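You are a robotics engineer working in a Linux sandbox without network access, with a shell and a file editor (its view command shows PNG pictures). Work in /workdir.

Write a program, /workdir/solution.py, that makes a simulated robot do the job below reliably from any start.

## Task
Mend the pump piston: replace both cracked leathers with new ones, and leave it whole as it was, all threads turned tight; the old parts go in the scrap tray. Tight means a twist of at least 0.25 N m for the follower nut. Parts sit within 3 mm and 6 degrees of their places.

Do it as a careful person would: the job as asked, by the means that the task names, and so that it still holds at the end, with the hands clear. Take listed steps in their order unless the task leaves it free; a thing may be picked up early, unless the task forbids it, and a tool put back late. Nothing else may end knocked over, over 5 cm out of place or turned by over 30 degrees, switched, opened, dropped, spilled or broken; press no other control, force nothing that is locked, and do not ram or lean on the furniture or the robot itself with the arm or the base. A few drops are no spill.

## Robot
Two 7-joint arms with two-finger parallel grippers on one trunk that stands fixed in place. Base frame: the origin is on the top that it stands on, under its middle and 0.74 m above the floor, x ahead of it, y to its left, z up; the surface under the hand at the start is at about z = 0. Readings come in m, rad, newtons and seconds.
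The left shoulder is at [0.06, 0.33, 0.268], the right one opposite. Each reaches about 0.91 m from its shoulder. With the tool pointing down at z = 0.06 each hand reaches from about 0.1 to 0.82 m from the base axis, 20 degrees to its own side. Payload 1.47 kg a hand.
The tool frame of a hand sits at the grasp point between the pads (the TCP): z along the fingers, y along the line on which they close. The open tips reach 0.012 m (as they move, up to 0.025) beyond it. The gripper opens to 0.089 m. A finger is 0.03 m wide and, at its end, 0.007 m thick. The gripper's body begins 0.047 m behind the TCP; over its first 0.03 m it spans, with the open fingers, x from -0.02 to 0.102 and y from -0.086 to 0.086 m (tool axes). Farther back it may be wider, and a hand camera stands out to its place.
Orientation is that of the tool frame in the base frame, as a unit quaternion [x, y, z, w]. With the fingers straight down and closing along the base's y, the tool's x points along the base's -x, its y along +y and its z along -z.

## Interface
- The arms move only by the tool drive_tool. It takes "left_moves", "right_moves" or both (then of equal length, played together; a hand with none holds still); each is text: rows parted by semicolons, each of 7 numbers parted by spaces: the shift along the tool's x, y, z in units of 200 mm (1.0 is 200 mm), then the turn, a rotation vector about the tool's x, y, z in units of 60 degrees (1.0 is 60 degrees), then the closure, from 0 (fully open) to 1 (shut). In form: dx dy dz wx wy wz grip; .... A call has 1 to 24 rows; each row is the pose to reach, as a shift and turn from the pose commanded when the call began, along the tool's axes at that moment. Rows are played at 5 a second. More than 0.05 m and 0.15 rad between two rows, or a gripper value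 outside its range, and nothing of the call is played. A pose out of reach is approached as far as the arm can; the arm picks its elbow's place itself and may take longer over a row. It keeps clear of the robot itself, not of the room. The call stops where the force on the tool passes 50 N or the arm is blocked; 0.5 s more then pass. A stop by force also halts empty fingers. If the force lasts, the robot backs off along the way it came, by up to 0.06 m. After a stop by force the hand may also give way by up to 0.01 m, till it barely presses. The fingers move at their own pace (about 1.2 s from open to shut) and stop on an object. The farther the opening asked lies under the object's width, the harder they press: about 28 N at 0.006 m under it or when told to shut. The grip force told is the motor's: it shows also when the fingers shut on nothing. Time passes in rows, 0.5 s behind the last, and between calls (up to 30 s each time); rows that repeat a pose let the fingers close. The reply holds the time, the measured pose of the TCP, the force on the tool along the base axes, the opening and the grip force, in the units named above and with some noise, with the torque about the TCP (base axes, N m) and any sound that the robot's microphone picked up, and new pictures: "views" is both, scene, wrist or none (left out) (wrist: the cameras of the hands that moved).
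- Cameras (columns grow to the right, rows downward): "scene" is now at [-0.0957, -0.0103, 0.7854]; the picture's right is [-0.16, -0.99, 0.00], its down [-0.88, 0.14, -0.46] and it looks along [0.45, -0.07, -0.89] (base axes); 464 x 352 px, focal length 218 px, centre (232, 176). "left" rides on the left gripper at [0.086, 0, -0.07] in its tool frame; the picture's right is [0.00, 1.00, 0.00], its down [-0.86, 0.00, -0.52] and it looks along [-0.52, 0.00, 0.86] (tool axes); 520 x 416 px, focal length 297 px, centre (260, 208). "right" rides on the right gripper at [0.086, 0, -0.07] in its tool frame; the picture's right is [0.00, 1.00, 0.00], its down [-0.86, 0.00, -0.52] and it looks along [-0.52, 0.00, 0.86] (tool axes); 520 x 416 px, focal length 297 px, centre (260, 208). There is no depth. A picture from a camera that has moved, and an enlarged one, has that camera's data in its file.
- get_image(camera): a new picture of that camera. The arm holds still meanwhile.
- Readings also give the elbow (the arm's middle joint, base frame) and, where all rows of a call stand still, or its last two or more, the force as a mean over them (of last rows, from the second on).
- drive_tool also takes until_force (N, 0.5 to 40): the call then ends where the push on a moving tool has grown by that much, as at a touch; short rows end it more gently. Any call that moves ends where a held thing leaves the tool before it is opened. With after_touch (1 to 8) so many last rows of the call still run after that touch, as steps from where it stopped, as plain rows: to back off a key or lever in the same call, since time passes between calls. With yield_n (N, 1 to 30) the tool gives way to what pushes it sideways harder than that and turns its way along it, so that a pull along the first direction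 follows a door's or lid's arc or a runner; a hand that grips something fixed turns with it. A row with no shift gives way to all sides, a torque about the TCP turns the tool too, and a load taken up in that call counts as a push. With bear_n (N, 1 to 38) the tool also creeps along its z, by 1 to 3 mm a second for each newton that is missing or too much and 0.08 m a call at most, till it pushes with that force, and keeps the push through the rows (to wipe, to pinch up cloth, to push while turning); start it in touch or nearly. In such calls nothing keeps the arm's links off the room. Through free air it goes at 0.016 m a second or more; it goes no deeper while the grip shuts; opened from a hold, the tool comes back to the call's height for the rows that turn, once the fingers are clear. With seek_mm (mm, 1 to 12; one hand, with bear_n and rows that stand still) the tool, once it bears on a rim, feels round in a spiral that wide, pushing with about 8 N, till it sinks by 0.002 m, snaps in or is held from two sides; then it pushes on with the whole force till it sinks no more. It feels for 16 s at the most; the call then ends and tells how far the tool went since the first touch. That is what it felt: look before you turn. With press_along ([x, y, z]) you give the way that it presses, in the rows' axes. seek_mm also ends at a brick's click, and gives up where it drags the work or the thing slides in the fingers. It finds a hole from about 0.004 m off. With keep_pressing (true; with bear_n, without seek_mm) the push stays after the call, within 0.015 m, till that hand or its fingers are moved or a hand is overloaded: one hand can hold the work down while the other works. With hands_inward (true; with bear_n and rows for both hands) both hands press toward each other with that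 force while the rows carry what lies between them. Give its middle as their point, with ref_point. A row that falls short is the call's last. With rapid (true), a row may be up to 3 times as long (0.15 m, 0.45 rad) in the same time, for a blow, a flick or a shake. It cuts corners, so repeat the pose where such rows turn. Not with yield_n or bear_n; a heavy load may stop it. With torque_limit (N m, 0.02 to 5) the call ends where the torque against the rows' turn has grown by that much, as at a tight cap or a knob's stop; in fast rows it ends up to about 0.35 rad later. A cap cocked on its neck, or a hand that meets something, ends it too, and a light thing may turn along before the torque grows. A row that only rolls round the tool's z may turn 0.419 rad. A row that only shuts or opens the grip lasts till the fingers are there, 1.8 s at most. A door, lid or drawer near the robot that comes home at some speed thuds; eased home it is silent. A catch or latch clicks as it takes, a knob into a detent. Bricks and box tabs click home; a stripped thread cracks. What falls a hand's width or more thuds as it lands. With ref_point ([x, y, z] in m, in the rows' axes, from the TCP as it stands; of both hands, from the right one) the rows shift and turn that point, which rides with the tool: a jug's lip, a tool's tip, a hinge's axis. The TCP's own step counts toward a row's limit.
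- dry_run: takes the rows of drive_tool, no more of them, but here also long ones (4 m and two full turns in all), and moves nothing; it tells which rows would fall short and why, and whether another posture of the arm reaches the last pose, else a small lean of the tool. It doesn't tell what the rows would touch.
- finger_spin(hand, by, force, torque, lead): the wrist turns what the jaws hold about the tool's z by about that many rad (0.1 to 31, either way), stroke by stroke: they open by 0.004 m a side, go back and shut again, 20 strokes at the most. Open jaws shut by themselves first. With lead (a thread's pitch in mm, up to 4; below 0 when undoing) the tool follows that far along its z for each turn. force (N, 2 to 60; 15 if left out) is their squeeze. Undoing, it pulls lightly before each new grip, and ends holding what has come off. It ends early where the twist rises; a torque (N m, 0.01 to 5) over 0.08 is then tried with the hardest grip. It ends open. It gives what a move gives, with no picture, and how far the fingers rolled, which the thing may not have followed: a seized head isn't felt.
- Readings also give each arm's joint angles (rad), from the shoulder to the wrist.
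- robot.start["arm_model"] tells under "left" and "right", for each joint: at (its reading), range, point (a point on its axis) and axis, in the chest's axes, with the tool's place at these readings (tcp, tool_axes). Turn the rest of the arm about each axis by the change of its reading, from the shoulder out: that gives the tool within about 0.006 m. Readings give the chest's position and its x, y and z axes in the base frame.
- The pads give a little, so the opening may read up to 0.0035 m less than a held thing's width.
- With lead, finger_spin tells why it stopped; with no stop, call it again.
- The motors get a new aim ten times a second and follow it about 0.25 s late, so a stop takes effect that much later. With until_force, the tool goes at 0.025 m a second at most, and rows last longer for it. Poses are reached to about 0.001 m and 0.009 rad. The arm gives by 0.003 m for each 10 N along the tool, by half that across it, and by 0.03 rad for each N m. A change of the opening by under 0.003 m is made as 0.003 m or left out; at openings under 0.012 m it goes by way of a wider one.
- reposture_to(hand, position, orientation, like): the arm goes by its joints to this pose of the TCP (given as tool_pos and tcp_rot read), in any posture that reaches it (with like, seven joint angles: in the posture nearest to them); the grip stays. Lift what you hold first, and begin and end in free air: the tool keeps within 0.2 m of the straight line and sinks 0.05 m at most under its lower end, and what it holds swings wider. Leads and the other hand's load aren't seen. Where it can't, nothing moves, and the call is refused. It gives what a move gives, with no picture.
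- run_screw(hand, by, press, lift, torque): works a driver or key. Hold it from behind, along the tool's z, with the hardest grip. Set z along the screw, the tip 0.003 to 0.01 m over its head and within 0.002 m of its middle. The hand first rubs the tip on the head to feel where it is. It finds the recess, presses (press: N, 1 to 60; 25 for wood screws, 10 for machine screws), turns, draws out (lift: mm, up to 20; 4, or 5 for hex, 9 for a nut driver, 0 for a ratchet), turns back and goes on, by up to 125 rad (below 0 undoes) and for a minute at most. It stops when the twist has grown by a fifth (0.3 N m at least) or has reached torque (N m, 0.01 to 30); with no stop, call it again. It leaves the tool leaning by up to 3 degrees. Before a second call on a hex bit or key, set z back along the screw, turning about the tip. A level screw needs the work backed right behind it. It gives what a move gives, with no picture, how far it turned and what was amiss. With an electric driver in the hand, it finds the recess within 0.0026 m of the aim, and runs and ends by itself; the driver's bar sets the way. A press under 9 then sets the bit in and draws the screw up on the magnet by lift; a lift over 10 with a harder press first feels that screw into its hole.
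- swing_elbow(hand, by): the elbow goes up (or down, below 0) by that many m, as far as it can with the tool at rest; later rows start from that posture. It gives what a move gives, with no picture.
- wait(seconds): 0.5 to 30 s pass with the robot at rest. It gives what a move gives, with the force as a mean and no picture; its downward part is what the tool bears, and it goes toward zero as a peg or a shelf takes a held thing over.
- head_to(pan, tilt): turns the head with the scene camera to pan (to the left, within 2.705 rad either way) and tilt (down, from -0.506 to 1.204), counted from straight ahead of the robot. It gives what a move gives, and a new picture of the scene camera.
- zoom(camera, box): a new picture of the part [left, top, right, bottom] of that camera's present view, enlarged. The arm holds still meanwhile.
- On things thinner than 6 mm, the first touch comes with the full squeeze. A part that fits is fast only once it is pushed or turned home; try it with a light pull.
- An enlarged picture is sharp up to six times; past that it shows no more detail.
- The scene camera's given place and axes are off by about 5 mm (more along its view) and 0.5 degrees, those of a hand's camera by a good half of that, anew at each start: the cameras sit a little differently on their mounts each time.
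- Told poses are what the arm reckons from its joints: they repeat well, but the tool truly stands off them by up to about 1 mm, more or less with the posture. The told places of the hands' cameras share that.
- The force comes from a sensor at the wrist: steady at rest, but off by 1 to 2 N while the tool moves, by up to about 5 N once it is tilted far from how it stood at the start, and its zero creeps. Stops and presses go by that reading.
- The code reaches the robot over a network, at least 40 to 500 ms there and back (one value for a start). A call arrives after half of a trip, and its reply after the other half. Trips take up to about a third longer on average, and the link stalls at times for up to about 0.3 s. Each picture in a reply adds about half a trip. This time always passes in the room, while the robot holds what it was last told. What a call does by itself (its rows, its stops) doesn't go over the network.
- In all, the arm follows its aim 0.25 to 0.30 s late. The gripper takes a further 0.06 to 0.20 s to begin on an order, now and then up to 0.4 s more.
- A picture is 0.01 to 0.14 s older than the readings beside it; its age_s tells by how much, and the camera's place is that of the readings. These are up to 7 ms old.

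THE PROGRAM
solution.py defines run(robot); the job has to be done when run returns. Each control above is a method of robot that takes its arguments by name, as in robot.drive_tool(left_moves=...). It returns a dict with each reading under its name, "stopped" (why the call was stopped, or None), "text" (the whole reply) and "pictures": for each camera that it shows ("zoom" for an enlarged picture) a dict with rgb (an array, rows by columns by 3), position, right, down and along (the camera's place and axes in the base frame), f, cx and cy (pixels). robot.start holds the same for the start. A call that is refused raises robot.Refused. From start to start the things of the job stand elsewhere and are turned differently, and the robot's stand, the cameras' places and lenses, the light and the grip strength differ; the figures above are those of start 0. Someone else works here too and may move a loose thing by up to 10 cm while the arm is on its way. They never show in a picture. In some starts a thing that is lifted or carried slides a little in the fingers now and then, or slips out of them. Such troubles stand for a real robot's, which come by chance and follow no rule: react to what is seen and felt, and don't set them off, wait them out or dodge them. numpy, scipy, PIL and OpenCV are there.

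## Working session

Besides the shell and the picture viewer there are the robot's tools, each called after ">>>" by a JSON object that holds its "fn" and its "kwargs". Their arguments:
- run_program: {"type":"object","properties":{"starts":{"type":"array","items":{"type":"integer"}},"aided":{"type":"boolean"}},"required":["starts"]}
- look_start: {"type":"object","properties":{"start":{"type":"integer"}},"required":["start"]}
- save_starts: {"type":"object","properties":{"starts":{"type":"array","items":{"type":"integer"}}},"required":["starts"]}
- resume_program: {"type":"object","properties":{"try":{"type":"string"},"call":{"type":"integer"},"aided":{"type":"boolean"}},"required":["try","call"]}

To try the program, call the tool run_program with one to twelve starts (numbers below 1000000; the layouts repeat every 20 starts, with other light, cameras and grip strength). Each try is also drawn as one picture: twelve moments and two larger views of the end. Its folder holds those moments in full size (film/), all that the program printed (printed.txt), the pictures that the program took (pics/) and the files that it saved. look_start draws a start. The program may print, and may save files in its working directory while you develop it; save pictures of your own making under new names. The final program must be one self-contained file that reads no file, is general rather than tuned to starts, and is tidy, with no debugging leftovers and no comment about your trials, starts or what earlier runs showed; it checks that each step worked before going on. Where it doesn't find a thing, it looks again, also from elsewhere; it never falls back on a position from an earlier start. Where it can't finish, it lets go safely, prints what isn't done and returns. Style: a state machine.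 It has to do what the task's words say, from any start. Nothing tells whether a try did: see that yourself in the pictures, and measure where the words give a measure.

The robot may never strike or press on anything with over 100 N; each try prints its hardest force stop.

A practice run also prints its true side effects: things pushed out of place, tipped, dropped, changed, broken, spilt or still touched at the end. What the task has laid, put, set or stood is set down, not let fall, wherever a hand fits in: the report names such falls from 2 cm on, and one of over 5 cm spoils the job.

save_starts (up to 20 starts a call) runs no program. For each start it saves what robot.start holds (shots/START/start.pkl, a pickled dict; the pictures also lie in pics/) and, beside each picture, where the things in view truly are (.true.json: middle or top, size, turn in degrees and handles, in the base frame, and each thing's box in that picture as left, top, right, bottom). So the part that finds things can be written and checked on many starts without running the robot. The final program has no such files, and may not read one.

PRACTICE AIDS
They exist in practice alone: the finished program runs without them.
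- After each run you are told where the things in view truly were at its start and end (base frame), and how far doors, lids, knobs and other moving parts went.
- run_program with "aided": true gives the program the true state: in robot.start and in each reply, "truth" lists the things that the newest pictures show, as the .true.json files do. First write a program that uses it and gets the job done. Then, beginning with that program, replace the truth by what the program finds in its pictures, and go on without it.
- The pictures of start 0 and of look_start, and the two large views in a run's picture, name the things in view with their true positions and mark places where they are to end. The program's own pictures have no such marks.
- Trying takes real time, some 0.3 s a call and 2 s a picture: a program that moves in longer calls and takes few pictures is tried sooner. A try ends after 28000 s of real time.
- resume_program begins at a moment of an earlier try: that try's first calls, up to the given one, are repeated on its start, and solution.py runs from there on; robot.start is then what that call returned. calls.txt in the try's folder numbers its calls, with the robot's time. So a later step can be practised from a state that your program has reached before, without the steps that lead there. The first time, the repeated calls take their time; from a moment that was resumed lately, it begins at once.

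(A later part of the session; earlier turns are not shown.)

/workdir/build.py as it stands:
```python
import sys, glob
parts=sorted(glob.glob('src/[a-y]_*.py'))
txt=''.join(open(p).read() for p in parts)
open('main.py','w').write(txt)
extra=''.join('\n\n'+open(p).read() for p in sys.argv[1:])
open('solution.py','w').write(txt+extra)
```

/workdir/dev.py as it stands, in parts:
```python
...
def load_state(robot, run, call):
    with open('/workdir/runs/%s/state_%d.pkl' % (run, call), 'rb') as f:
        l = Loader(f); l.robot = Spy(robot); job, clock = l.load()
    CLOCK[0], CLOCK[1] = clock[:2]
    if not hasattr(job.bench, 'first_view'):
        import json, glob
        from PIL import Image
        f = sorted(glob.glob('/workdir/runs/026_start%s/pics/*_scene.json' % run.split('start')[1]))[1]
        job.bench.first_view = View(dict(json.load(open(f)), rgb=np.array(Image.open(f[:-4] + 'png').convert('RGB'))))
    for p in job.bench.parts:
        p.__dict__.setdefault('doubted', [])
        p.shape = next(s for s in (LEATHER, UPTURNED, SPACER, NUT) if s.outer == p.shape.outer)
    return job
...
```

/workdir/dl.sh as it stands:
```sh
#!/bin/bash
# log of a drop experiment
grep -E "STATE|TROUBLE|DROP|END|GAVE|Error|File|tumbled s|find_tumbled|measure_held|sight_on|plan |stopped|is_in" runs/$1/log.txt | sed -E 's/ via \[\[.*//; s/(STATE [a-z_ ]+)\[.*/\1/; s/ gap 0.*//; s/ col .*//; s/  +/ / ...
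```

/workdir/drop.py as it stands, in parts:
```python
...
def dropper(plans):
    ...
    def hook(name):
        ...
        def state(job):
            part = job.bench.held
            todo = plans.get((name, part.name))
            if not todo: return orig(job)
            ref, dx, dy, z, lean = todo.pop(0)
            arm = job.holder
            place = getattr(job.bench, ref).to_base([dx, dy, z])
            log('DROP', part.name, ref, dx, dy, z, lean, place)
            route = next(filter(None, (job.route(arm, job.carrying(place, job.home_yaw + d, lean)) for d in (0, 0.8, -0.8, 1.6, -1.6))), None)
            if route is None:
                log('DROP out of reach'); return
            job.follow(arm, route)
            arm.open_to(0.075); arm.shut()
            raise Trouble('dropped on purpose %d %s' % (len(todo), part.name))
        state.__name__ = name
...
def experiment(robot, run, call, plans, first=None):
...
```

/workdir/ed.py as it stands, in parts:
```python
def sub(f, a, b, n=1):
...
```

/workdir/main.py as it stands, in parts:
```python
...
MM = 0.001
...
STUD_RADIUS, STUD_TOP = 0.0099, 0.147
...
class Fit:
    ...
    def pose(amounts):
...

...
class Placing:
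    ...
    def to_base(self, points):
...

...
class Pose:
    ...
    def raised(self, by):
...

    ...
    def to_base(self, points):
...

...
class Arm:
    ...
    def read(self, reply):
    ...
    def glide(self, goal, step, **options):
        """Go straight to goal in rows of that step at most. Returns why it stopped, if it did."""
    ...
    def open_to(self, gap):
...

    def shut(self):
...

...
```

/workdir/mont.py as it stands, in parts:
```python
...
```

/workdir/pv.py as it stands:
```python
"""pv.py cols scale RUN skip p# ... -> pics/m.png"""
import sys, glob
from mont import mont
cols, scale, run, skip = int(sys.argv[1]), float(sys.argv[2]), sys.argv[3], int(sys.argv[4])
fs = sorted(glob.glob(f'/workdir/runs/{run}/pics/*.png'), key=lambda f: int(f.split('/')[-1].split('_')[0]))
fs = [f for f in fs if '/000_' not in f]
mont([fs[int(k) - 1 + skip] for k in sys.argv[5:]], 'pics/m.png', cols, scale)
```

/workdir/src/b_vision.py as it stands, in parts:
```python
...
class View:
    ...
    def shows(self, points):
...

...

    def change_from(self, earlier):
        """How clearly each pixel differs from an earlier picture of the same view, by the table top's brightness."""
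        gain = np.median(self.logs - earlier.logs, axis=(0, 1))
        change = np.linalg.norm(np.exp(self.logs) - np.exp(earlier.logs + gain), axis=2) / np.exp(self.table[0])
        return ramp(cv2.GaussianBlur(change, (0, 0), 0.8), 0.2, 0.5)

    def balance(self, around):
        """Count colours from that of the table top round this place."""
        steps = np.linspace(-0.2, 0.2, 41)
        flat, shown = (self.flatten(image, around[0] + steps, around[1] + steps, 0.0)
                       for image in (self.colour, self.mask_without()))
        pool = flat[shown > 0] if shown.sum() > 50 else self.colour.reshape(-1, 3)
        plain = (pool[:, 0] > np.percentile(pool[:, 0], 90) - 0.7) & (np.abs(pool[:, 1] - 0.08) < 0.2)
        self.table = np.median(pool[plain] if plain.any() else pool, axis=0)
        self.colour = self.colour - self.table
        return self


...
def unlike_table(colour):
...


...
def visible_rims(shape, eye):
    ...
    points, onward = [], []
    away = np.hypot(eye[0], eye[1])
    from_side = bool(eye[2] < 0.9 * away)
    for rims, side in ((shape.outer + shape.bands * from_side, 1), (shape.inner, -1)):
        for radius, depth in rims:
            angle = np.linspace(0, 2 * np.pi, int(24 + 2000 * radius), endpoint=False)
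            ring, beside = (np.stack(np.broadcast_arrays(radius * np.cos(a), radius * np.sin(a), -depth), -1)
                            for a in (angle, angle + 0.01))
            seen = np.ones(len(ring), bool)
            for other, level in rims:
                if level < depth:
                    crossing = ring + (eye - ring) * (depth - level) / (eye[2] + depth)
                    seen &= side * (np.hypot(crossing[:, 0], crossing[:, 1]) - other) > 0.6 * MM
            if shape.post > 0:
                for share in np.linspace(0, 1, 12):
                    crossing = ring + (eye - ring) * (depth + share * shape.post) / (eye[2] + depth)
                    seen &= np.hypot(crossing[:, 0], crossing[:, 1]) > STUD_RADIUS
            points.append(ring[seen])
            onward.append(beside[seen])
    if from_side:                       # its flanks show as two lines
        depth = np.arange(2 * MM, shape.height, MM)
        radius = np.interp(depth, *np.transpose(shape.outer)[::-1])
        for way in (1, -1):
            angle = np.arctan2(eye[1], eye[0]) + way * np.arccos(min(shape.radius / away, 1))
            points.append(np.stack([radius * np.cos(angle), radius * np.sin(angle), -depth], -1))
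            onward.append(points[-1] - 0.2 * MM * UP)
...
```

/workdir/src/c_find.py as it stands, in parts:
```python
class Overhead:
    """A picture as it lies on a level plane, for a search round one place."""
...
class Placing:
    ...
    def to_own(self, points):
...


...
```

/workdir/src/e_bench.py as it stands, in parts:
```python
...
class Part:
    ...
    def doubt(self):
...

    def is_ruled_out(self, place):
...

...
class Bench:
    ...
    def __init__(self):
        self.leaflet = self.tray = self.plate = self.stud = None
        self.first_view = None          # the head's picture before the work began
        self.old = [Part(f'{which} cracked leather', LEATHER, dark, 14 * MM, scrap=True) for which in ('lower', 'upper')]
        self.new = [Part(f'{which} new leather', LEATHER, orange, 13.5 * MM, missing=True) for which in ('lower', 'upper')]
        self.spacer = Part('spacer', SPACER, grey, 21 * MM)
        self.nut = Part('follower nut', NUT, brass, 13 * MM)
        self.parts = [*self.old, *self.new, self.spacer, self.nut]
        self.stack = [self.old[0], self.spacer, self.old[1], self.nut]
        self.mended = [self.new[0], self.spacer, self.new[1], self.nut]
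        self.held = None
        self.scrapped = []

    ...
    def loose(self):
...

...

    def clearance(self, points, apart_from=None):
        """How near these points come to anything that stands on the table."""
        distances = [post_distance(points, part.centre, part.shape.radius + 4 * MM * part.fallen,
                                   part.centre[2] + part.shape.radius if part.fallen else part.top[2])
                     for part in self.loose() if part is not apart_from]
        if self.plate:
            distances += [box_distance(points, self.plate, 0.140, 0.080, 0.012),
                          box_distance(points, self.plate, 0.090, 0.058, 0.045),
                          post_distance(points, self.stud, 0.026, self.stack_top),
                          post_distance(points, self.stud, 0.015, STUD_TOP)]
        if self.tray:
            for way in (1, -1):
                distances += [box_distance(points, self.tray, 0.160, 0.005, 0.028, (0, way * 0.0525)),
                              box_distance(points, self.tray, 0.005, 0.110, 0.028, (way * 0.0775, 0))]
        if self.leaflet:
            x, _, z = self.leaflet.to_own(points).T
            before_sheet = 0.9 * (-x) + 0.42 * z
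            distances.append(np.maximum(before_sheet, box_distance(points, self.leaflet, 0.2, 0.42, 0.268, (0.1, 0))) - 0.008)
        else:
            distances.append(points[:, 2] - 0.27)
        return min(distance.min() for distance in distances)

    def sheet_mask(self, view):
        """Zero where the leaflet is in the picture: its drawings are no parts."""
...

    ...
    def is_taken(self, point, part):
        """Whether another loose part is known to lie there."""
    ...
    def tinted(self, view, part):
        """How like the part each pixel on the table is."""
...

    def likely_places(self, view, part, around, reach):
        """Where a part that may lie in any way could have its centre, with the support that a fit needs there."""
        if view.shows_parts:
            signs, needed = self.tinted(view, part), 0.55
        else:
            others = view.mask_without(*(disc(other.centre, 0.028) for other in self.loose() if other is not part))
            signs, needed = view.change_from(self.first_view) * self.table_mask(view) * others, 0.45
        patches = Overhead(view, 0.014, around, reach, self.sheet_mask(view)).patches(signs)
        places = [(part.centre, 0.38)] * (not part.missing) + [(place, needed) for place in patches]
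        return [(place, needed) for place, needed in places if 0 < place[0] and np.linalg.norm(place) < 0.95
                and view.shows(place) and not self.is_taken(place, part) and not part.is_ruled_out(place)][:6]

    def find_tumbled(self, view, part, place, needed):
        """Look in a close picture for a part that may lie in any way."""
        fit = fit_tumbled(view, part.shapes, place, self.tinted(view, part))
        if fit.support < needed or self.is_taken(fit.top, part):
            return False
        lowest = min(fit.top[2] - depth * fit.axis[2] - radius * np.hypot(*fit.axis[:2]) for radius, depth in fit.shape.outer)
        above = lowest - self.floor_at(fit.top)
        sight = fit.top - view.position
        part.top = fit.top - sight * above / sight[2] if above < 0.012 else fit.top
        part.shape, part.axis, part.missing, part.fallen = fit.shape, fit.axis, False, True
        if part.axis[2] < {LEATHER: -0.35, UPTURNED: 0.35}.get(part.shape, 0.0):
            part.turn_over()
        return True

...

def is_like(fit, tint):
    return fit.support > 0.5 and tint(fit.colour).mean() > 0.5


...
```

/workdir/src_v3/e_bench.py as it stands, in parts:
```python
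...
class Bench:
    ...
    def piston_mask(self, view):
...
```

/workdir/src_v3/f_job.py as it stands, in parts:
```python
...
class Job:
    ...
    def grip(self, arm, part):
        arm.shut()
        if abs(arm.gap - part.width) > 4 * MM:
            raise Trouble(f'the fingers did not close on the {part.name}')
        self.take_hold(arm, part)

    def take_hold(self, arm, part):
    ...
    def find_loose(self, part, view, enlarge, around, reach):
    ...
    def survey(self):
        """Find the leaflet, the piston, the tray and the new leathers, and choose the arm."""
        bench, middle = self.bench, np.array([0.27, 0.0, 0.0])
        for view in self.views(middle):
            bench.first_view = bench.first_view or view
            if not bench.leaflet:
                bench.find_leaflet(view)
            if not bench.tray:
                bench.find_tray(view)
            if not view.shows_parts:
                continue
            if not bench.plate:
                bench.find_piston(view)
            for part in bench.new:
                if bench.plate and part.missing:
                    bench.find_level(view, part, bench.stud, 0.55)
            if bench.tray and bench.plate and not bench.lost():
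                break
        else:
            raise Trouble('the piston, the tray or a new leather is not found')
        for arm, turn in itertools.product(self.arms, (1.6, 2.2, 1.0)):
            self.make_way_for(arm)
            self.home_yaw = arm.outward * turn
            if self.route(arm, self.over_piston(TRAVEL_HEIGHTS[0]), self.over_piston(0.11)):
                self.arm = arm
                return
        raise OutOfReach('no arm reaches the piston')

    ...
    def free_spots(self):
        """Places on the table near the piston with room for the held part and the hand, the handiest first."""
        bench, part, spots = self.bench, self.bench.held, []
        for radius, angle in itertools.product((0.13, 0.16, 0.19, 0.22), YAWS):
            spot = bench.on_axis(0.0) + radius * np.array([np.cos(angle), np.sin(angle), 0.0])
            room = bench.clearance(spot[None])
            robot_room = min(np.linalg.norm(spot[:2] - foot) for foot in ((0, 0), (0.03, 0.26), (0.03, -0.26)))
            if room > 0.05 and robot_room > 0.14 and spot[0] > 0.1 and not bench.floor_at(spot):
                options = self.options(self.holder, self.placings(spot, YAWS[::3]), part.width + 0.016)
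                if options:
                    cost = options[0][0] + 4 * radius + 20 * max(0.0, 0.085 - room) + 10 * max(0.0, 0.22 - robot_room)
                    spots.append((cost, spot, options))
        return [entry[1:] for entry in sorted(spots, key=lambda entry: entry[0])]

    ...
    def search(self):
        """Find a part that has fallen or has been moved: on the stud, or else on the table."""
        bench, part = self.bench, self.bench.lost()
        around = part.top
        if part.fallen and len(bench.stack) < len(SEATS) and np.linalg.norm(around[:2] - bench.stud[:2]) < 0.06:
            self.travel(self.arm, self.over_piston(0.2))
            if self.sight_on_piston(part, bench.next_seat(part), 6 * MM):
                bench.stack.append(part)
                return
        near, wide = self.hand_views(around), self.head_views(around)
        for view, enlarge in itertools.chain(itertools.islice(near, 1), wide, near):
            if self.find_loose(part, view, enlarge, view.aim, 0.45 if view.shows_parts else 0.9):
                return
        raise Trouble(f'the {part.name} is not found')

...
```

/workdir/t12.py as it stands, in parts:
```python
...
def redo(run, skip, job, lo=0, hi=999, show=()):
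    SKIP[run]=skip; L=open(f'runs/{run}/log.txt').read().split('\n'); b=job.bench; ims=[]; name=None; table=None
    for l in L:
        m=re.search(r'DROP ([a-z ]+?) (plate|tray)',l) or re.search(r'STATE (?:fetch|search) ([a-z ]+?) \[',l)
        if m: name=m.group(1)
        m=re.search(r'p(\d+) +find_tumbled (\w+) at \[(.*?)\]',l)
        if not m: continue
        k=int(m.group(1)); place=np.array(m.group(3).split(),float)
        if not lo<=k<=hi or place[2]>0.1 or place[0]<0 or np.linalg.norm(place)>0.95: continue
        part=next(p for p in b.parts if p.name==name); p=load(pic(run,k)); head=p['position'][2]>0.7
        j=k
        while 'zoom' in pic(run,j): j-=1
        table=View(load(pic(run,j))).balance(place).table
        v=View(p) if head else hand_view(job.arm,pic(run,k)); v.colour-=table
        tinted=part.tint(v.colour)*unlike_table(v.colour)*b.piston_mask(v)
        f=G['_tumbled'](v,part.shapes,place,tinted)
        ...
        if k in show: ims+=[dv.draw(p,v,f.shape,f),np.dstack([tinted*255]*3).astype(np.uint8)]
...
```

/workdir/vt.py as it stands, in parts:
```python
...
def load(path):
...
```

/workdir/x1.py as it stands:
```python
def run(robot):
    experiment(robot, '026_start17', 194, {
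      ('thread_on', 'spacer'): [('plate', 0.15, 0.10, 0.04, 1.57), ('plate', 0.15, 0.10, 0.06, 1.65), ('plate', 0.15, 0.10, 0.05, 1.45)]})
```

View /workdir/pics/m.png

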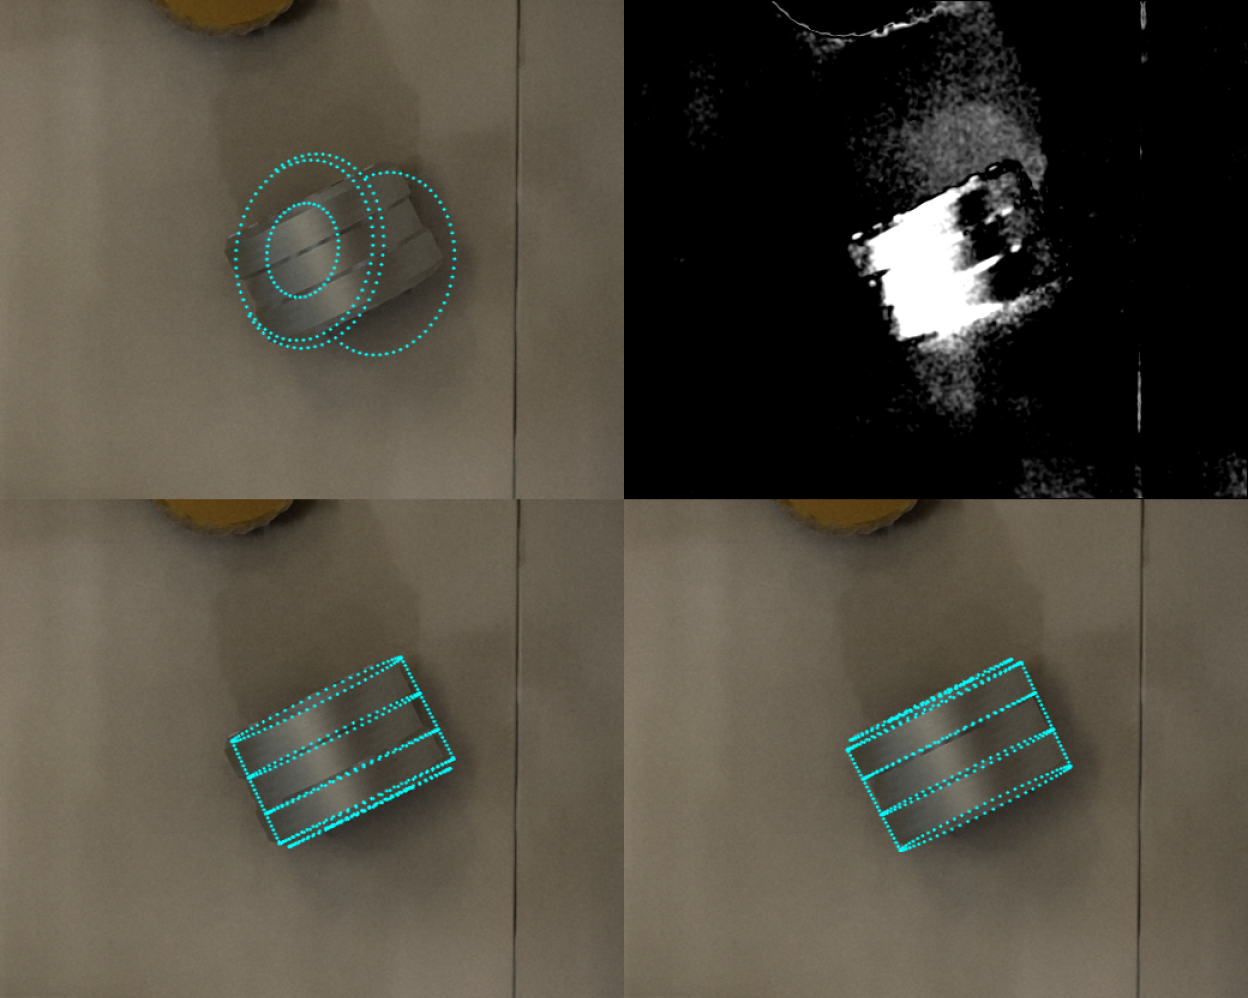

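```bash
cd /workdir && python3 - <<'E'
from ed import sub
sub('b_vision.py','''            seen = np.ones(len(ring), bool)
            for other, level in rims:
                if level < depth:
                    crossing = ring + (eye - ring) * (depth - level) / (eye[2] + depth)
                    seen &= side * (np.hypot(crossing[:, 0], crossing[:, 1]) - other) > 0.6 * MM
            if shape.post > 0:
                for share in np.linspace(0, 1, 12):
                    crossing = ring + (eye - ring) * (depth + share * shape.post) / (eye[2] + depth)
                    seen &= np.hypot(crossing[:, 0], crossing[:, 1]) > STUD_RADIUS
''','''            sight = (eye - ring)[:, :2] / max(eye[2] + depth, 1e-6)     # sideways for each metre that it rises
            outward = (sight * ring[:, :2]).sum(1) / radius
            seen = np.ones(len(ring), bool)
            for other, level in rims:
                if level < depth:
                    seen &= side * (np.linalg.norm(ring[:, :2] + sight * (depth - level), axis=1) - other) > 0.6 * MM
                    seen &= (side < 0) | (outward > 0) | (radius + outward * (depth - level) > other)
            for rise in np.linspace(0, shape.post, 12 * int(shape.post > 0)):
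                seen &= np.linalg.norm(ring[:, :2] + sight * (depth + rise), axis=1) > STUD_RADIUS
''')
E
python3 build.py dev.py; python3 t17.py
```

```text
0.68589914 [ 0.3239 -0.0061  0.0218] [-0.4465  0.8945 -0.0211] [ 0.2763 -0.0188  0.4646]
0.4280355553019639 [ 0.3359 -0.0301  0.0222] [ 0.4484 -0.8937  0.0138]
0.5287954733185581 [ 0.3239 -0.0061  0.0218] [-0.4462  0.8947 -0.0212]
```

View /workdir/pics/m.png

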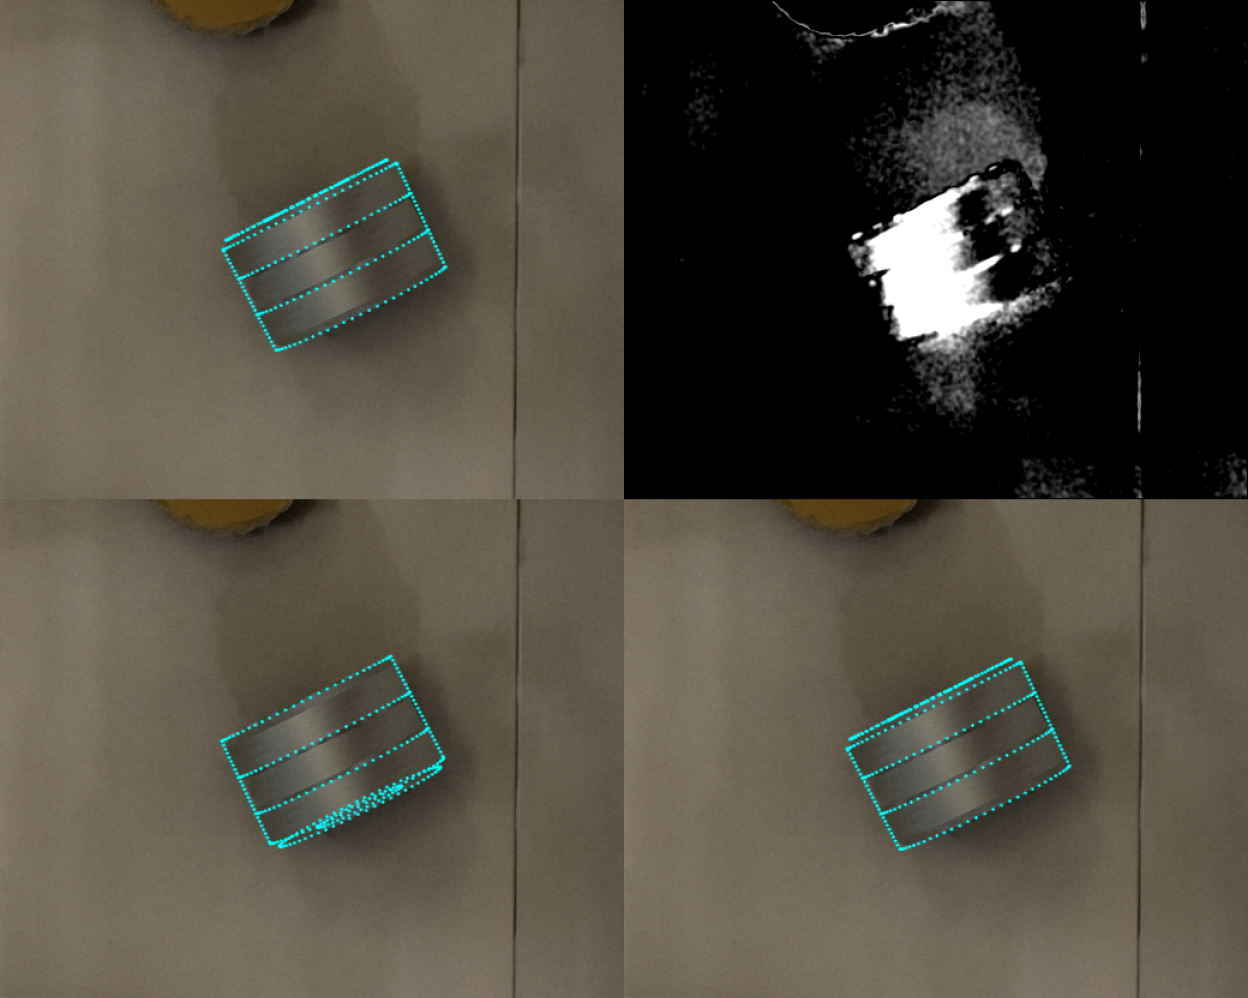

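```bash
cd /workdir && python3 - <<'E'
from ed import sub
import re
s=open('src/b_vision.py').read()
a=s.index('    def change_from'); b=s.index('    def balance')
open('src/b_vision.py','w').write(s[:a]+s[b:])
sub('e_bench.py','''        self.first_view = None          # the head's picture before the work began
''','')
sub('f_job.py','''            bench.first_view = bench.first_view or view
''','')
s=open('src/e_bench.py').read()
a=s.index('    def likely_places'); b=s.index('    def find_tumbled')
open('src/e_bench.py','w').write(s[:a]+'''    def likely_places(self, view, part, around, reach):
        """Where a part that may lie in any way could have its centre, with the support that a fit needs there."""
        patches = Overhead(view, 0.014, around, reach, self.sheet_mask(view)).patches(self.tinted(view, part))
        places = [(part.centre, 0.4)] * (not part.missing) + [(place, 0.55) for place in patches]
        return [(place, needed) for place, needed in places if self.is_open_table(place) and view.shows(place)
                and not self.is_taken(place, part) and not part.is_ruled_out(place)][:5]

'''+s[b:])
sub('e_bench.py','''    def clearance(self''','''    def is_open_table(self, point):
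        """Whether a part can lie there within the work's reach: not under the robot, nor behind the leaflet."""
        behind = self.leaflet and self.leaflet.to_own(point)[0] > 0.1
        return point[0] > 0 and room_to_robot(point) > 0.075 and np.linalg.norm(point[:2] - self.stud[:2]) < 0.5 \\
            and not behind

    def clearance(self''')
sub('e_bench.py','''def is_like(fit''','''def room_to_robot(point):
    return np.linalg.norm(point[:2] - ROBOT_FEET, axis=1).min()


def is_like(fit''')
sub('c_find.py','''TRUNK = ''','''ROBOT_FEET = ((0.0, 0.0), (0.03, 0.26), (0.03, -0.26))
TRUNK = ''')
sub('f_job.py','''            room = bench.clearance(spot[None])
            robot_room = min(np.linalg.norm(spot[:2] - foot) for foot in ((0, 0), (0.03, 0.26), (0.03, -0.26)))
''','''            room, robot_room = bench.clearance(spot[None]), room_to_robot(spot)
''')
sub('f_job.py','''            if self.find_loose(part, view, enlarge, view.aim, 0.45 if view.shows_parts else 0.9):
''','''            if view.shows_parts and self.find_loose(part, view, enlarge, view.aim, 0.45):
''')
s=open('dev.py').read()
a=s.index("    if not hasattr(job.bench, 'first_view')"); b=s.index("    for p in job.bench.parts")
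open('dev.py','w').write(s[:a]+s[b:])
s=open('t12.py').read()
s=s.replace("tinted=part.tint(v.colour)*unlike_table(v.colour)*b.piston_mask(v)","tinted=b.tinted(v,part)").replace("if not lo<=k<=hi or place[2]>0.1 or place[0]<0 or np.linalg.norm(place)>0.95: continue","if not lo<=k<=hi or place[2]>0.1 or not b.is_open_table(place): continue").replace("b=job.bench;","b=job.bench; job.arm.gap=0.0889;")
open('t12.py','w').write(s)
E
python3 build.py dev.py; grep -n "arm_model" -r start0 | head -2; python3 - <<'E'
import pickle,glob,numpy as np
for f in sorted(glob.glob('shots/*/start.pkl'))[:2]:
    s=pickle.load(open(f,'rb')); m=s['arm_model']['right']; print(np.round(np.array(m['point'])+s['chest position'],3), np.round(m['axis'],2))
E
cat > t13.py <<'E'
from t12 import *
redo('033_start17',1,state('033_start17',256),15,21)
print('030'); redo('030_start17',1,state('030_start17',255),1,60)
E
python3 t13.py
```

```text
[[ 0.06  -0.33   0.268]
 [ 0.06  -0.33   0.268]
 [ 0.031 -0.555  0.453]
 [ 0.069 -0.535  0.484]
 [ 0.321 -0.328  0.614]
 [ 0.321 -0.328  0.614]
 [ 0.374 -0.273  0.516]] [[ 0.    0.    1.  ]
 [-0.99  0.13  0.  ]
 [-0.1  -0.77  0.63]
 [-0.69  0.51  0.52]
 [ 0.68  0.71  0.19]
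 [-0.72  0.69  0.  ]
 [-0.   -0.   -1.  ]]
[[ 0.06  -0.33   0.268]
 [ 0.06  -0.33   0.268]
 [-0.027 -0.545  0.447]
 [ 0.01  -0.531  0.482]
 [ 0.281 -0.361  0.627]
 [ 0.281 -0.361  0.627]
 [ 0.34  -0.314  0.529]] [[ 0.    0.    1.  ]
 [-0.93  0.38  0.  ]
 [-0.3  -0.73  0.61]
 [-0.63  0.63  0.45]
 [ 0.76  0.61  0.23]
 [-0.62  0.78  0.  ]
 [-0.   -0.   -1.  ]]
16 spacer False hand 0.68 [ 0.324 -0.006  0.022] [-0.45  0.89 -0.02] 
17 spacer False hand 0.51 [ 0.119 -0.336 -0.006] [ 0.92  0.06 -0.39] 
18 spacer False hand 0.43 [0.11  0.156 0.036] [-0.91  0.16  0.39] 
19 spacer False hand 0.43 [0.057 0.006 0.018] [-0.85 -0.35  0.39] 
20 spacer False hand 0.46 [0.052 0.009 0.007] [-0.84 -0.38  0.39] 
030
2 spacer True hand 0.91 [ 0.392 -0.07   0.019] [-0.03  0.05  1.  ] 
4 spacer True hand 0.74 [ 0.392 -0.068  0.026] [-0.01  0.    1.  ] 
6 spacer True hand 0.67 [ 0.392 -0.068  0.026] [0.01 0.   1.  ] 
17 spacer False hand 0.55 [0.381 0.13  0.016] [-0.1  1.  -0. ] 
20 spacer False hand 0.42 [ 0.376 -0.058  0.001] [-0.95  0.02 -0.32] 
22 spacer False hand 0.50 [ 0.396 -0.061  0.013] [0.91 0.36 0.19] 
23 spacer False hand 0.37 [0.419 0.123 0.011] [0.8  0.53 0.28] 
24 spacer False hand 0.40 [0.364 0.016 0.021] [-0.91 -0.36 -0.19] 
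25 spacer False hand 0.53 [ 0.048 -0.087  0.021] [ 0.96  0.02 -0.28] 
29 spacer False head 0.47 [ 0.101 -0.017  0.031] [ 0.97 -0.    0.25] 
31 spacer False head 0.60 [0.392 0.098 0.02 ] [ 0.12 -0.99 -0.04] 
33 spacer False head 0.45 [ 0.108 -0.019  0.002] [0.97 0.   0.25] 
34 spacer False head 0.62 [0.391 0.098 0.023] [ 0.12 -0.99 -0.04] 
35 spacer False head 0.48 [ 0.072  0.549 -0.032] [ 0.67 -0.67 -0.32] 
36 spacer False head 0.44 [0.236 0.488 0.023] [ 0.94 -0.11  0.34] 
38 spacer False head 0.50 [ 0.099 -0.017  0.036] [ 0.97 -0.    0.25] 
39 spacer False head 0.31 [ 0.132 -0.35   0.027] [0.84 0.53 0.01] 
45 spacer False head 0.15 [0.312 0.24  0.022] [ 0.12 -0.96 -0.25] 
47 spacer False head 0.32 [0.322 0.063 0.031] [-0.8  -0.35 -0.49] 
50 spacer False head 0.13 [ 0.32   0.245 -0.005] [ 0.1  -0.97 -0.24] 
52 spacer False head 0.28 [0.358 0.092 0.035] [0.62 0.64 0.45] 
```

```bash
cd /workdir && python3 - <<'E'
from ed import sub
sub('c_find.py','(0.03, 0.26), (0.03, -0.26)','(0.06, 0.33), (0.06, -0.33)')
sub('e_bench.py','room_to_robot(point) > 0.075','room_to_robot(point) > 0.09')
sub('f_job.py','''        if abs(arm.gap - part.width) > 4 * MM:
            raise''','''        if abs(arm.gap - part.width) > 4 * MM:
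            if part in self.bench.loose():
                part.doubt()
            raise''')
E
python3 build.py dev.py drop.py x1.py
```

```text
(no output)
```

>>> {"fn": "resume_program", "kwargs": {"try": "026_start17", "call": 194}}

```text
start 17: the program ran to its end; ended at 915 s after 284 calls; force stops 0; side effects: none; picture: runs/034_start17/film.png
truly, at the start (base frame, m): new leather middle [0.072, 0.189, 0.008], turned 151.0 degrees; new leather middle [0.27, 0.202, 0.008], turned 142.0 degrees; follower nut middle [0.18, 0.09, 0.143], turned -90.0 degrees; cracked leather middle [0.18, 0.09, 0.096], turned -90.0 degrees; cracked leather middle [0.18, 0.09, 0.127], turned -90.0 degrees; scrap tray top [0.19, -0.16, 0.004], turned -93.0 degrees; leaflet middle [0.506, -0.041, 0.133], turned -85.0 degrees
truly, at the end (base frame, m): new leather middle [0.18, 0.089, 0.127], turned -91.0 degrees; new leather middle [0.18, 0.09, 0.096], turned 141.0 degrees; follower nut middle [0.18, 0.09, 0.143], turned 35.0 degrees; cracked leather middle [0.188, -0.194, 0.012], turned -67.0 degrees; cracked leather middle [0.192, -0.122, 0.012], turned -88.0 degrees; scrap tray top [0.19, -0.16, 0.004], turned -93.0 degrees
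thread_on: stopped in row 5 (right hand): the held thing left the tool
thread_on: stopped in row 7 (right hand): the held thing left the tool
thread_on: dropped on purpose 0 spacer
thread_on: stopped in row 7 (right hand): the held thing left the tool
The piston is mended and the nut is tight.
```

```bash
cd /workdir && ./dl.sh 034_start17 | head -70
```

```text
#194 p0 DROP spacer plate 0.15 0.1 0.04 1.57 [ 0.2803 -0.06 0.04 ]
#196 p0 drive_tool stopped in row 5 (right hand): the held thing left the tool
#196 p0 STATE recover spacer 
#199 p0 STATE search spacer 
#205 p2 tumbled s0.92 [ 0.3921 -0.0703 0.0222] [0. 0. 1.] 
#205 p2 find_tumbled True at [ 0.3949 -0.0728 0.014 ] [ 0.3915 -0.0698 0.0136] axis [0. 0. 1.] 
#205 p2 STATE fetch spacer 
#206 p2 plan right yaw -165 lean 0.35
#210 p4 tumbled s1.00 [ 0.3908 -0.0681 0.0266] [-0.01 -0. 1. ] 
#210 p4 find_tumbled True at [ 0.3915 -0.0698 0.0136] [ 0.3911 -0.068 0.0137] axis [-0.01 -0. 1. ] 
#214 p6 tumbled s0.92 [ 0.3915 -0.0678 0.0268] [-0.01 -0. 1. ] 
#214 p6 find_tumbled True at [ 0.3911 -0.068 0.0137] [ 0.3917 -0.0678 0.0137] axis [-0.01 -0. 1. ] 
#218 p7 measure_held [ 2.3673 -0.0227 7.6903] tilt 19.8 base [ 0.3911 -0.0681 0.0678]
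#218 p7 STATE lay_aside spacer 
#219 p7 plan right yaw -90 lean 0.0
#224 p9 measure_held [2.251 0.0162 7.9698] tilt 19.7 base [0.2934 0.2033 0.0714]
#226 p9 drive_tool stopped in row 6 (right hand): TOUCH
#229 p10 STATE fetch spacer 
#230 p10 plan right yaw -90 lean 0.0
#244 p14 measure_held [-0.1388 0.0693 2.4738] tilt -0.5 base [0.2931 0.2043 0.0684]
#244 p14 DROP spacer plate 0.15 0.1 0.06 1.65 [ 0.2803 -0.06 0.06 ]
#247 p14 drive_tool heard: thud | stopped in row 7 (right hand): the held thing left the tool
#247 p14 STATE recover spacer 
#249 p14 STATE search spacer 
#255 p16 tumbled s1.09 [0.276 0.2475 0.0171] [ 0.02 -0.24 0.97] 
#255 p16 find_tumbled True at [0.2763 0.2503 0.014 ] [0.276 0.2474 0.0182] axis [ 0.02 -0.24 0.97] 
#255 p16 STATE fetch spacer 
#256 p16 plan right yaw -90 lean 0.2
#260 p18 tumbled s1.11 [0.2761 0.2454 0.0227] [0. 0. 1.] 
#260 p18 find_tumbled True at [0.276 0.2474 0.0182] [0.2761 0.2464 0.0136] axis [0. 0. 1.] 
#264 p20 tumbled s0.94 [0.2766 0.2467 0.0255] [-0. -0. 1.] 
#264 p20 find_tumbled True at [0.2761 0.2464 0.0136] [0.2766 0.2475 0.0136] axis [-0. -0. 1.] 
#268 p21 measure_held [1.4842 0.0737 6.6005] tilt 11.2 base [0.2765 0.2469 0.0665]
#268 p21 STATE lay_aside spacer 
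#269 p21 plan right yaw -90 lean 0.0
#274 p23 measure_held [1.643 0.0837 6.4655] tilt 11.3 base [0.2932 0.2034 0.0721]
#276 p23 drive_tool stopped in row 7 (right hand): TOUCH
#279 p24 STATE fetch spacer 
#280 p24 plan right yaw -90 lean 0.0
#291 p28 measure_held [0.8 0.0481 3.1543] tilt -0.7 base [0.2942 0.2049 0.0672]
#291 p28 DROP spacer plate 0.15 0.1 0.05 1.45 [ 0.2803 -0.06 0.05 ]
#297 p28 STATE recover spacer 
#301 p28 STATE search spacer 
#307 p30 tumbled s1.02 [ 0.2878 -0.1101 0.0205] [-0.02 0.2 0.98] 
#307 p30 find_tumbled True at [ 0.2862 -0.1112 0.014 ] [ 0.2878 -0.1106 0.0174] axis [-0.02 0.2 0.98] 
#307 p30 STATE fetch spacer 
#308 p30 plan right yaw -180 lean 0.0
#312 p32 tumbled s0.99 [ 0.2869 -0.1074 0.0254] [-0. -0.07 1. ] 
#312 p32 find_tumbled True at [ 0.2878 -0.1106 0.0174] [ 0.288 -0.1065 0.0149] axis [-0. -0.07 1. ] 
#316 p34 tumbled s1.04 [ 0.2874 -0.1073 0.0254] [-0. -0. 1.] 
#316 p34 find_tumbled True at [ 0.288 -0.1065 0.0149] [ 0.2885 -0.1073 0.0136] axis [-0. -0. 1.] 
#321 p35 measure_held [0.908 0.0968 2.6687] tilt -1.0 base [ 0.2887 -0.1073 0.067 ]
#321 p35 STATE thread_on spacer 
#326 p36 measure_held [1.2018 0.0863 2.7011] tilt 0.1 base [0.1806 0.0897 0.1855]
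#333 p37 measure_held [0.7053 0.0776 3.1188] tilt -2.1 base [0.1802 0.0899 0.1312]
#336 p38 sight_on_piston True [0.1803 0.09 0.1299]
#336 p38 STATE fetch upper new leather 
#348 p38 plan right yaw -150 lean 0.0
#387 p39 plan right yaw 150 lean 0.0
#398 p43 measure_held [-0.3053 0.0546 10.0899] tilt 0.5 base [0.072 0.1878 0.056 ]
#398 p43 STATE thread_on upper new leather 
#403 p44 measure_held [-0.2795 0.0817 9.9887] tilt 0.5 base [0.1798 0.0903 0.1756]
#405 p44 drive_tool stopped in row 6 (right hand): TOUCH
#406 p44 drive_tool the right tool went since the first touch: [-0.0003, -0.0011, 0.0] | stopped in row 4 (right hand): it sank and bears again, or is
#407 p45 measure_held [-0.0064 0.0919 9.9589] tilt 2.1 base [0.1805 0.0895 0.1346]
#410 p46 sight_on_piston True [0.1803 0.09 0.1343]
#410 p46 STATE fetch follower nut 
#411 p46 plan right yaw -90 lean 0.0
#422 p50 measure_held [ 0.7496 0.052 10.4165] tilt 0.5 base [0.3066 0.0563 0.0561]
#422 p50 STATE thread_on follower nut 
```

```bash
cd /workdir && cat > x1.py <<'E'
def run(robot):
    experiment(robot, '033_start17', 256, {})
E
python3 build.py dev.py drop.py x1.py; sed -n '255,257p' runs/033_start17/calls.txt
```

```text
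255 521.3 s drive_tool
256 523.2 s drive_tool
257 525.5 s drive_tool
```

>>> {"fn": "resume_program", "kwargs": {"try": "033_start17", "call": 256}}

```text
start 17: the program ran to its end; ended at 808 s after 151 calls; force stops 0; side effects: none; picture: runs/035_start17/film.png
truly, at the start (base frame, m): new leather middle [0.072, 0.189, 0.008], turned 151.0 degrees; new leather middle [0.27, 0.202, 0.008], turned 142.0 degrees; follower nut middle [0.18, 0.09, 0.143], turned -90.0 degrees; cracked leather middle [0.18, 0.09, 0.096], turned -90.0 degrees; cracked leather middle [0.18, 0.09, 0.127], turned -90.0 degrees; scrap tray top [0.19, -0.16, 0.004], turned -93.0 degrees; leaflet middle [0.506, -0.041, 0.133], turned -85.0 degrees
truly, at the end (base frame, m): new leather middle [0.18, 0.09, 0.127], turned -91.0 degrees; new leather middle [0.18, 0.09, 0.096], turned 141.0 degrees; follower nut middle [0.18, 0.09, 0.143], turned 24.0 degrees; cracked leather middle [0.188, -0.194, 0.012], turned -67.0 degrees; cracked leather middle [0.192, -0.122, 0.012], turned -88.0 degrees; scrap tray top [0.19, -0.16, 0.004], turned -93.0 degrees
The piston is mended and the nut is tight.
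```

```bash
cd /workdir && ./dl.sh 035_start17 | head -32; python3 pv.py 4 0.6 035_start17 1 2 4 6 7 8 9 10 12
```

```text
#256 p0 STATE search spacer 
#264 p2 tumbled s1.06 [0.2828 0.0214 0.0192] [-0. 0.01 1. ] 
#264 p2 find_tumbled True at [0.2869 0.0161 0.014 ] [0.2827 0.0206 0.0136] axis [-0. 0.01 1. ] 
#264 p2 STATE fetch spacer 
#265 p2 plan right yaw -120 lean 0.0
#269 p4 tumbled s1.09 [0.2819 0.0208 0.0234] [0. 0. 1.] 
#269 p4 find_tumbled True at [0.2827 0.0206 0.0136] [0.2825 0.0219 0.0135] axis [0. 0. 1.] 
#273 p6 tumbled s0.96 [0.2825 0.022 0.0257] [-0. -0. 1.] 
#273 p6 find_tumbled True at [0.2825 0.0219 0.0135] [0.2829 0.0228 0.0136] axis [-0. -0. 1.] 
#277 p7 measure_held [ 1.0023 -0.0012 2.5866] tilt -0.7 base [0.2828 0.0234 0.0677]
#277 p7 STATE thread_on spacer 
#282 p8 measure_held [1.0052 0.0334 2.6084] tilt -0.8 base [0.1804 0.0898 0.1865]
#285 p9 measure_held [0.6899 0.0506 3.0547] tilt -2.1 base [0.18 0.0904 0.1312]
#288 p10 sight_on_piston True [0.1803 0.09 0.13 ]
#288 p10 STATE fetch upper new leather 
#297 p10 plan right yaw -150 lean 0.0
#337 p11 plan right yaw 150 lean 0.0
#348 p15 measure_held [-0.2046 0.0382 10.6968] tilt 0.5 base [0.0713 0.1886 0.0552]
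#348 p15 STATE thread_on upper new leather 
#353 p16 measure_held [-0.2391 0.0617 10.7108] tilt 0.7 base [0.1796 0.0902 0.1751]
#360 p17 measure_held [ 0.0362 0.0963 10.6722] tilt 1.8 base [0.1806 0.0907 0.1348]
#363 p18 sight_on_piston True [0.1803 0.09 0.1347]
#363 p18 STATE fetch follower nut 
#364 p18 plan right yaw -90 lean 0.0
#378 p22 measure_held [-0.5326 0.0468 10.5898] tilt 0.6 base [0.3069 0.0565 0.0563]
#378 p22 STATE thread_on follower nut 
#383 p23 measure_held [-0.3911 0.0416 10.4395] tilt 0.7 base [0.18 0.0905 0.1744]
#386 p24 measure_held [-0.3254 0.0405 10.6823] tilt 1.2 base [0.1801 0.0903 0.1569]
#387 p24 STATE tighten 
#391 p25 sight_on_piston True [0.1803 0.09 0.1528]
#399 p25 finger_spin fingers rolled: 7.592 | strokes: 7 | stopped: the twist at the wrist rose to the torque asked for
#400 p26 sight_on_piston True [0.1803 0.09 0.1513]
```

View /workdir/pics/m.png

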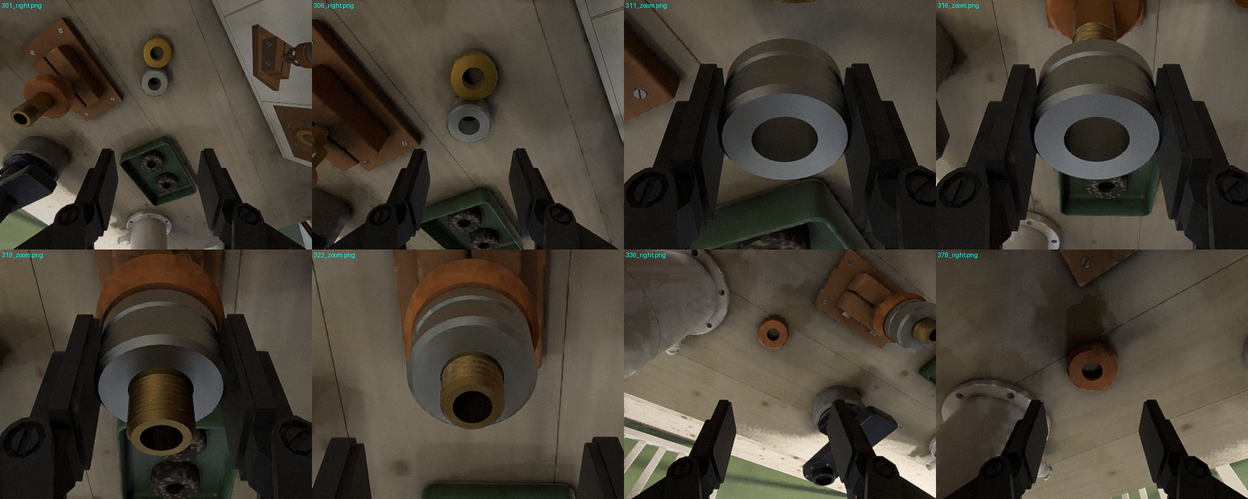

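```bash
cd /workdir && python3 - <<'E'
s=open('drop.py').read()
s=s.replace("""            arm.open_to(0.075); arm.shut()
""","""            if lean > 1.1:
                arm.glide(arm.pose.raised(-0.06), 0.003, until_force=2)
                arm.open_to(0.07); arm.glide(Pose(arm.pose.to_base([0, 0, -0.07]), arm.pose.turn), 0.01)
            arm.open_to(0.075); arm.shut()
""")
open('drop.py','w').write(s)
E
cat > x1.py <<'E'
def run(robot):
    experiment(robot, '035_start17', 277, {('thread_on', 'spacer'): [('plate', 0.15, 0.11, 0.04, 1.3), ('plate', 0.15, 0.11, 0.04, 1.35)]})
E
python3 build.py dev.py drop.py x1.py
```

```text
(no output)
```

>>> {"fn": "resume_program", "kwargs": {"try": "035_start17", "call": 277}}

```text
start 17: the program ran to its end; ended at 1001 s after 244 calls; force stops 0; side effects: none; picture: runs/036_start17/film.png
truly, at the start (base frame, m): new leather middle [0.072, 0.189, 0.008], turned 151.0 degrees; new leather middle [0.27, 0.202, 0.008], turned 142.0 degrees; follower nut middle [0.18, 0.09, 0.143], turned -90.0 degrees; cracked leather middle [0.18, 0.09, 0.096], turned -90.0 degrees; cracked leather middle [0.18, 0.09, 0.127], turned -90.0 degrees; scrap tray top [0.19, -0.16, 0.004], turned -93.0 degrees; leaflet middle [0.506, -0.041, 0.133], turned -85.0 degrees
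truly, at the end (base frame, m): new leather middle [0.18, 0.091, 0.127], turned -91.0 degrees; new leather middle [0.18, 0.09, 0.096], turned 141.0 degrees; follower nut middle [0.18, 0.09, 0.143], turned 24.0 degrees; cracked leather middle [0.183, -0.197, 0.012], turned -64.0 degrees; cracked leather middle [0.184, -0.125, 0.012], turned -85.0 degrees; scrap tray top [0.183, -0.163, 0.004], turned -90.0 degrees
thread_on: dropped on purpose 1 spacer
thread_on: dropped on purpose 0 spacer
The piston is mended and the nut is tight.
```

```bash
cd /workdir && ./dl.sh 036_start17 | head -60
```

```text
#277 p0 DROP spacer plate 0.15 0.11 0.04 1.3 [ 0.2903 -0.06 0.04 ]
#282 p0 drive_tool stopped in row 12 (right hand): TOUCH
#286 p0 STATE recover spacer 
#290 p0 STATE search spacer 
#298 p2 tumbled s0.72 [ 0.292 -0.0658 0.0139] [-0.03 -1. -0.02] 
#298 p2 find_tumbled True at [ 0.291 -0.055 0.014] [ 0.2924 -0.0527 0.0217] axis [0.03 1. 0.02] 
#298 p2 STATE fetch spacer 
#299 p2 plan right yaw -90 lean -0.65
#305 p4 tumbled s0.77 [ 0.2923 -0.0392 0.0205] [ 0.02 1. -0.02] 
#305 p4 find_tumbled True at [ 0.2924 -0.0527 0.0217] [ 0.292 -0.0513 0.0217] axis [-0.02 -1. 0.02] 
#309 p5 measure_held [-0.2501 0.1191 14.753 ] tilt 45.7 base [ 0.2926 -0.0387 0.061 ]
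#309 p5 STATE lay_aside spacer 
#310 p5 plan right yaw -90 lean 0.0
#315 p7 measure_held [-0.4498 0.1375 15.2572] tilt 45.4 base [0.3142 0.2245 0.0715]
#317 p7 drive_tool stopped in row 7 (right hand): TOUCH
#320 p8 STATE fetch spacer 
#321 p8 plan right yaw -105 lean 0.0
#334 p12 measure_held [0.6941 0.0724 2.0841] tilt -0.9 base [0.3153 0.2263 0.0675]
#334 p12 DROP spacer plate 0.15 0.11 0.04 1.35 [ 0.2903 -0.06 0.04 ]
#339 p12 drive_tool stopped in row 11 (right hand): TOUCH
#343 p12 STATE recover spacer 
#347 p12 STATE search spacer 
#355 p14 tumbled s0.75 [ 0.289 -0.0662 0.0147] [-0.07 -1. 0.02] 
#355 p14 find_tumbled True at [ 0.2879 -0.0523 0.014 ] [ 0.29 -0.053 0.0213] axis [-0.07 -1. 0.02] 
#355 p14 STATE fetch spacer 
#356 p14 plan right yaw -90 lean -0.65
#362 p16 tumbled s0.76 [ 0.2915 -0.0383 0.0202] [ 0.07 1. -0.01] 
#362 p16 find_tumbled True at [ 0.29 -0.053 0.0213] [ 0.2905 -0.0498 0.0216] axis [-0.07 -1. 0.01] 
#366 p17 measure_held [-1.1163 0.175 15.6548] tilt 45.8 base [ 0.292 -0.0387 0.061 ]
#366 p17 STATE lay_aside spacer 
#367 p17 plan right yaw -90 lean 0.0
#372 p19 measure_held [-0.9769 0.1548 15.7385] tilt 45.6 base [0.3143 0.2244 0.0712]
#374 p19 drive_tool stopped in row 7 (right hand): TOUCH
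#377 p20 STATE fetch spacer 
#378 p20 plan right yaw -105 lean 0.0
#389 p24 measure_held [0.8231 0.0713 1.9947] tilt -0.6 base [0.315 0.2248 0.0673]
#389 p24 STATE thread_on spacer 
#394 p25 measure_held [0.872 0.0738 2.1672] tilt 0.5 base [0.1803 0.0904 0.1864]
#398 p26 measure_held [0.7218 0.0787 2.4612] tilt 0.3 base [0.1801 0.0901 0.1311]
#401 p27 sight_on_piston True [0.1803 0.09 0.1302]
#401 p27 STATE fetch upper new leather 
#410 p27 plan right yaw -150 lean 0.0
#450 p28 plan right yaw 150 lean 0.0
#461 p32 measure_held [ 0.6306 0.0583 10.3801] tilt 0.3 base [0.0721 0.1878 0.0557]
#461 p32 STATE thread_on upper new leather 
#466 p33 measure_held [ 0.5921 0.082 10.364 ] tilt 0.4 base [0.1796 0.0894 0.1743]
#473 p34 measure_held [ 0.7047 0.0945 10.3206] tilt 0.3 base [0.1801 0.0903 0.1351]
#476 p35 sight_on_piston True [0.1803 0.09 0.1346]
#476 p35 STATE fetch follower nut 
#477 p35 plan right yaw -90 lean 0.0
#488 p39 measure_held [-0.0457 0.0464 10.7651] tilt 0.2 base [0.3072 0.0562 0.0551]
#488 p39 STATE thread_on follower nut 
#493 p40 measure_held [ 0.0926 0.0534 10.6044] tilt 0.2 base [0.1805 0.0905 0.1758]
#500 p41 measure_held [ 0.0947 0.0194 10.685 ] tilt 0.5 base [0.1803 0.0902 0.157 ]
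#501 p41 STATE tighten 
#509 p42 sight_on_piston True [0.1803 0.09 0.1529]
#513 p42 finger_spin fingers rolled: 7.016 | strokes: 5 | stopped: the twist at the wrist rose to the torque asked for
#514 p43 sight_on_piston True [0.1803 0.09 0.1511]
#514 p43 STATE inspect 
#521 p45 is_in_tray True 0.15
```

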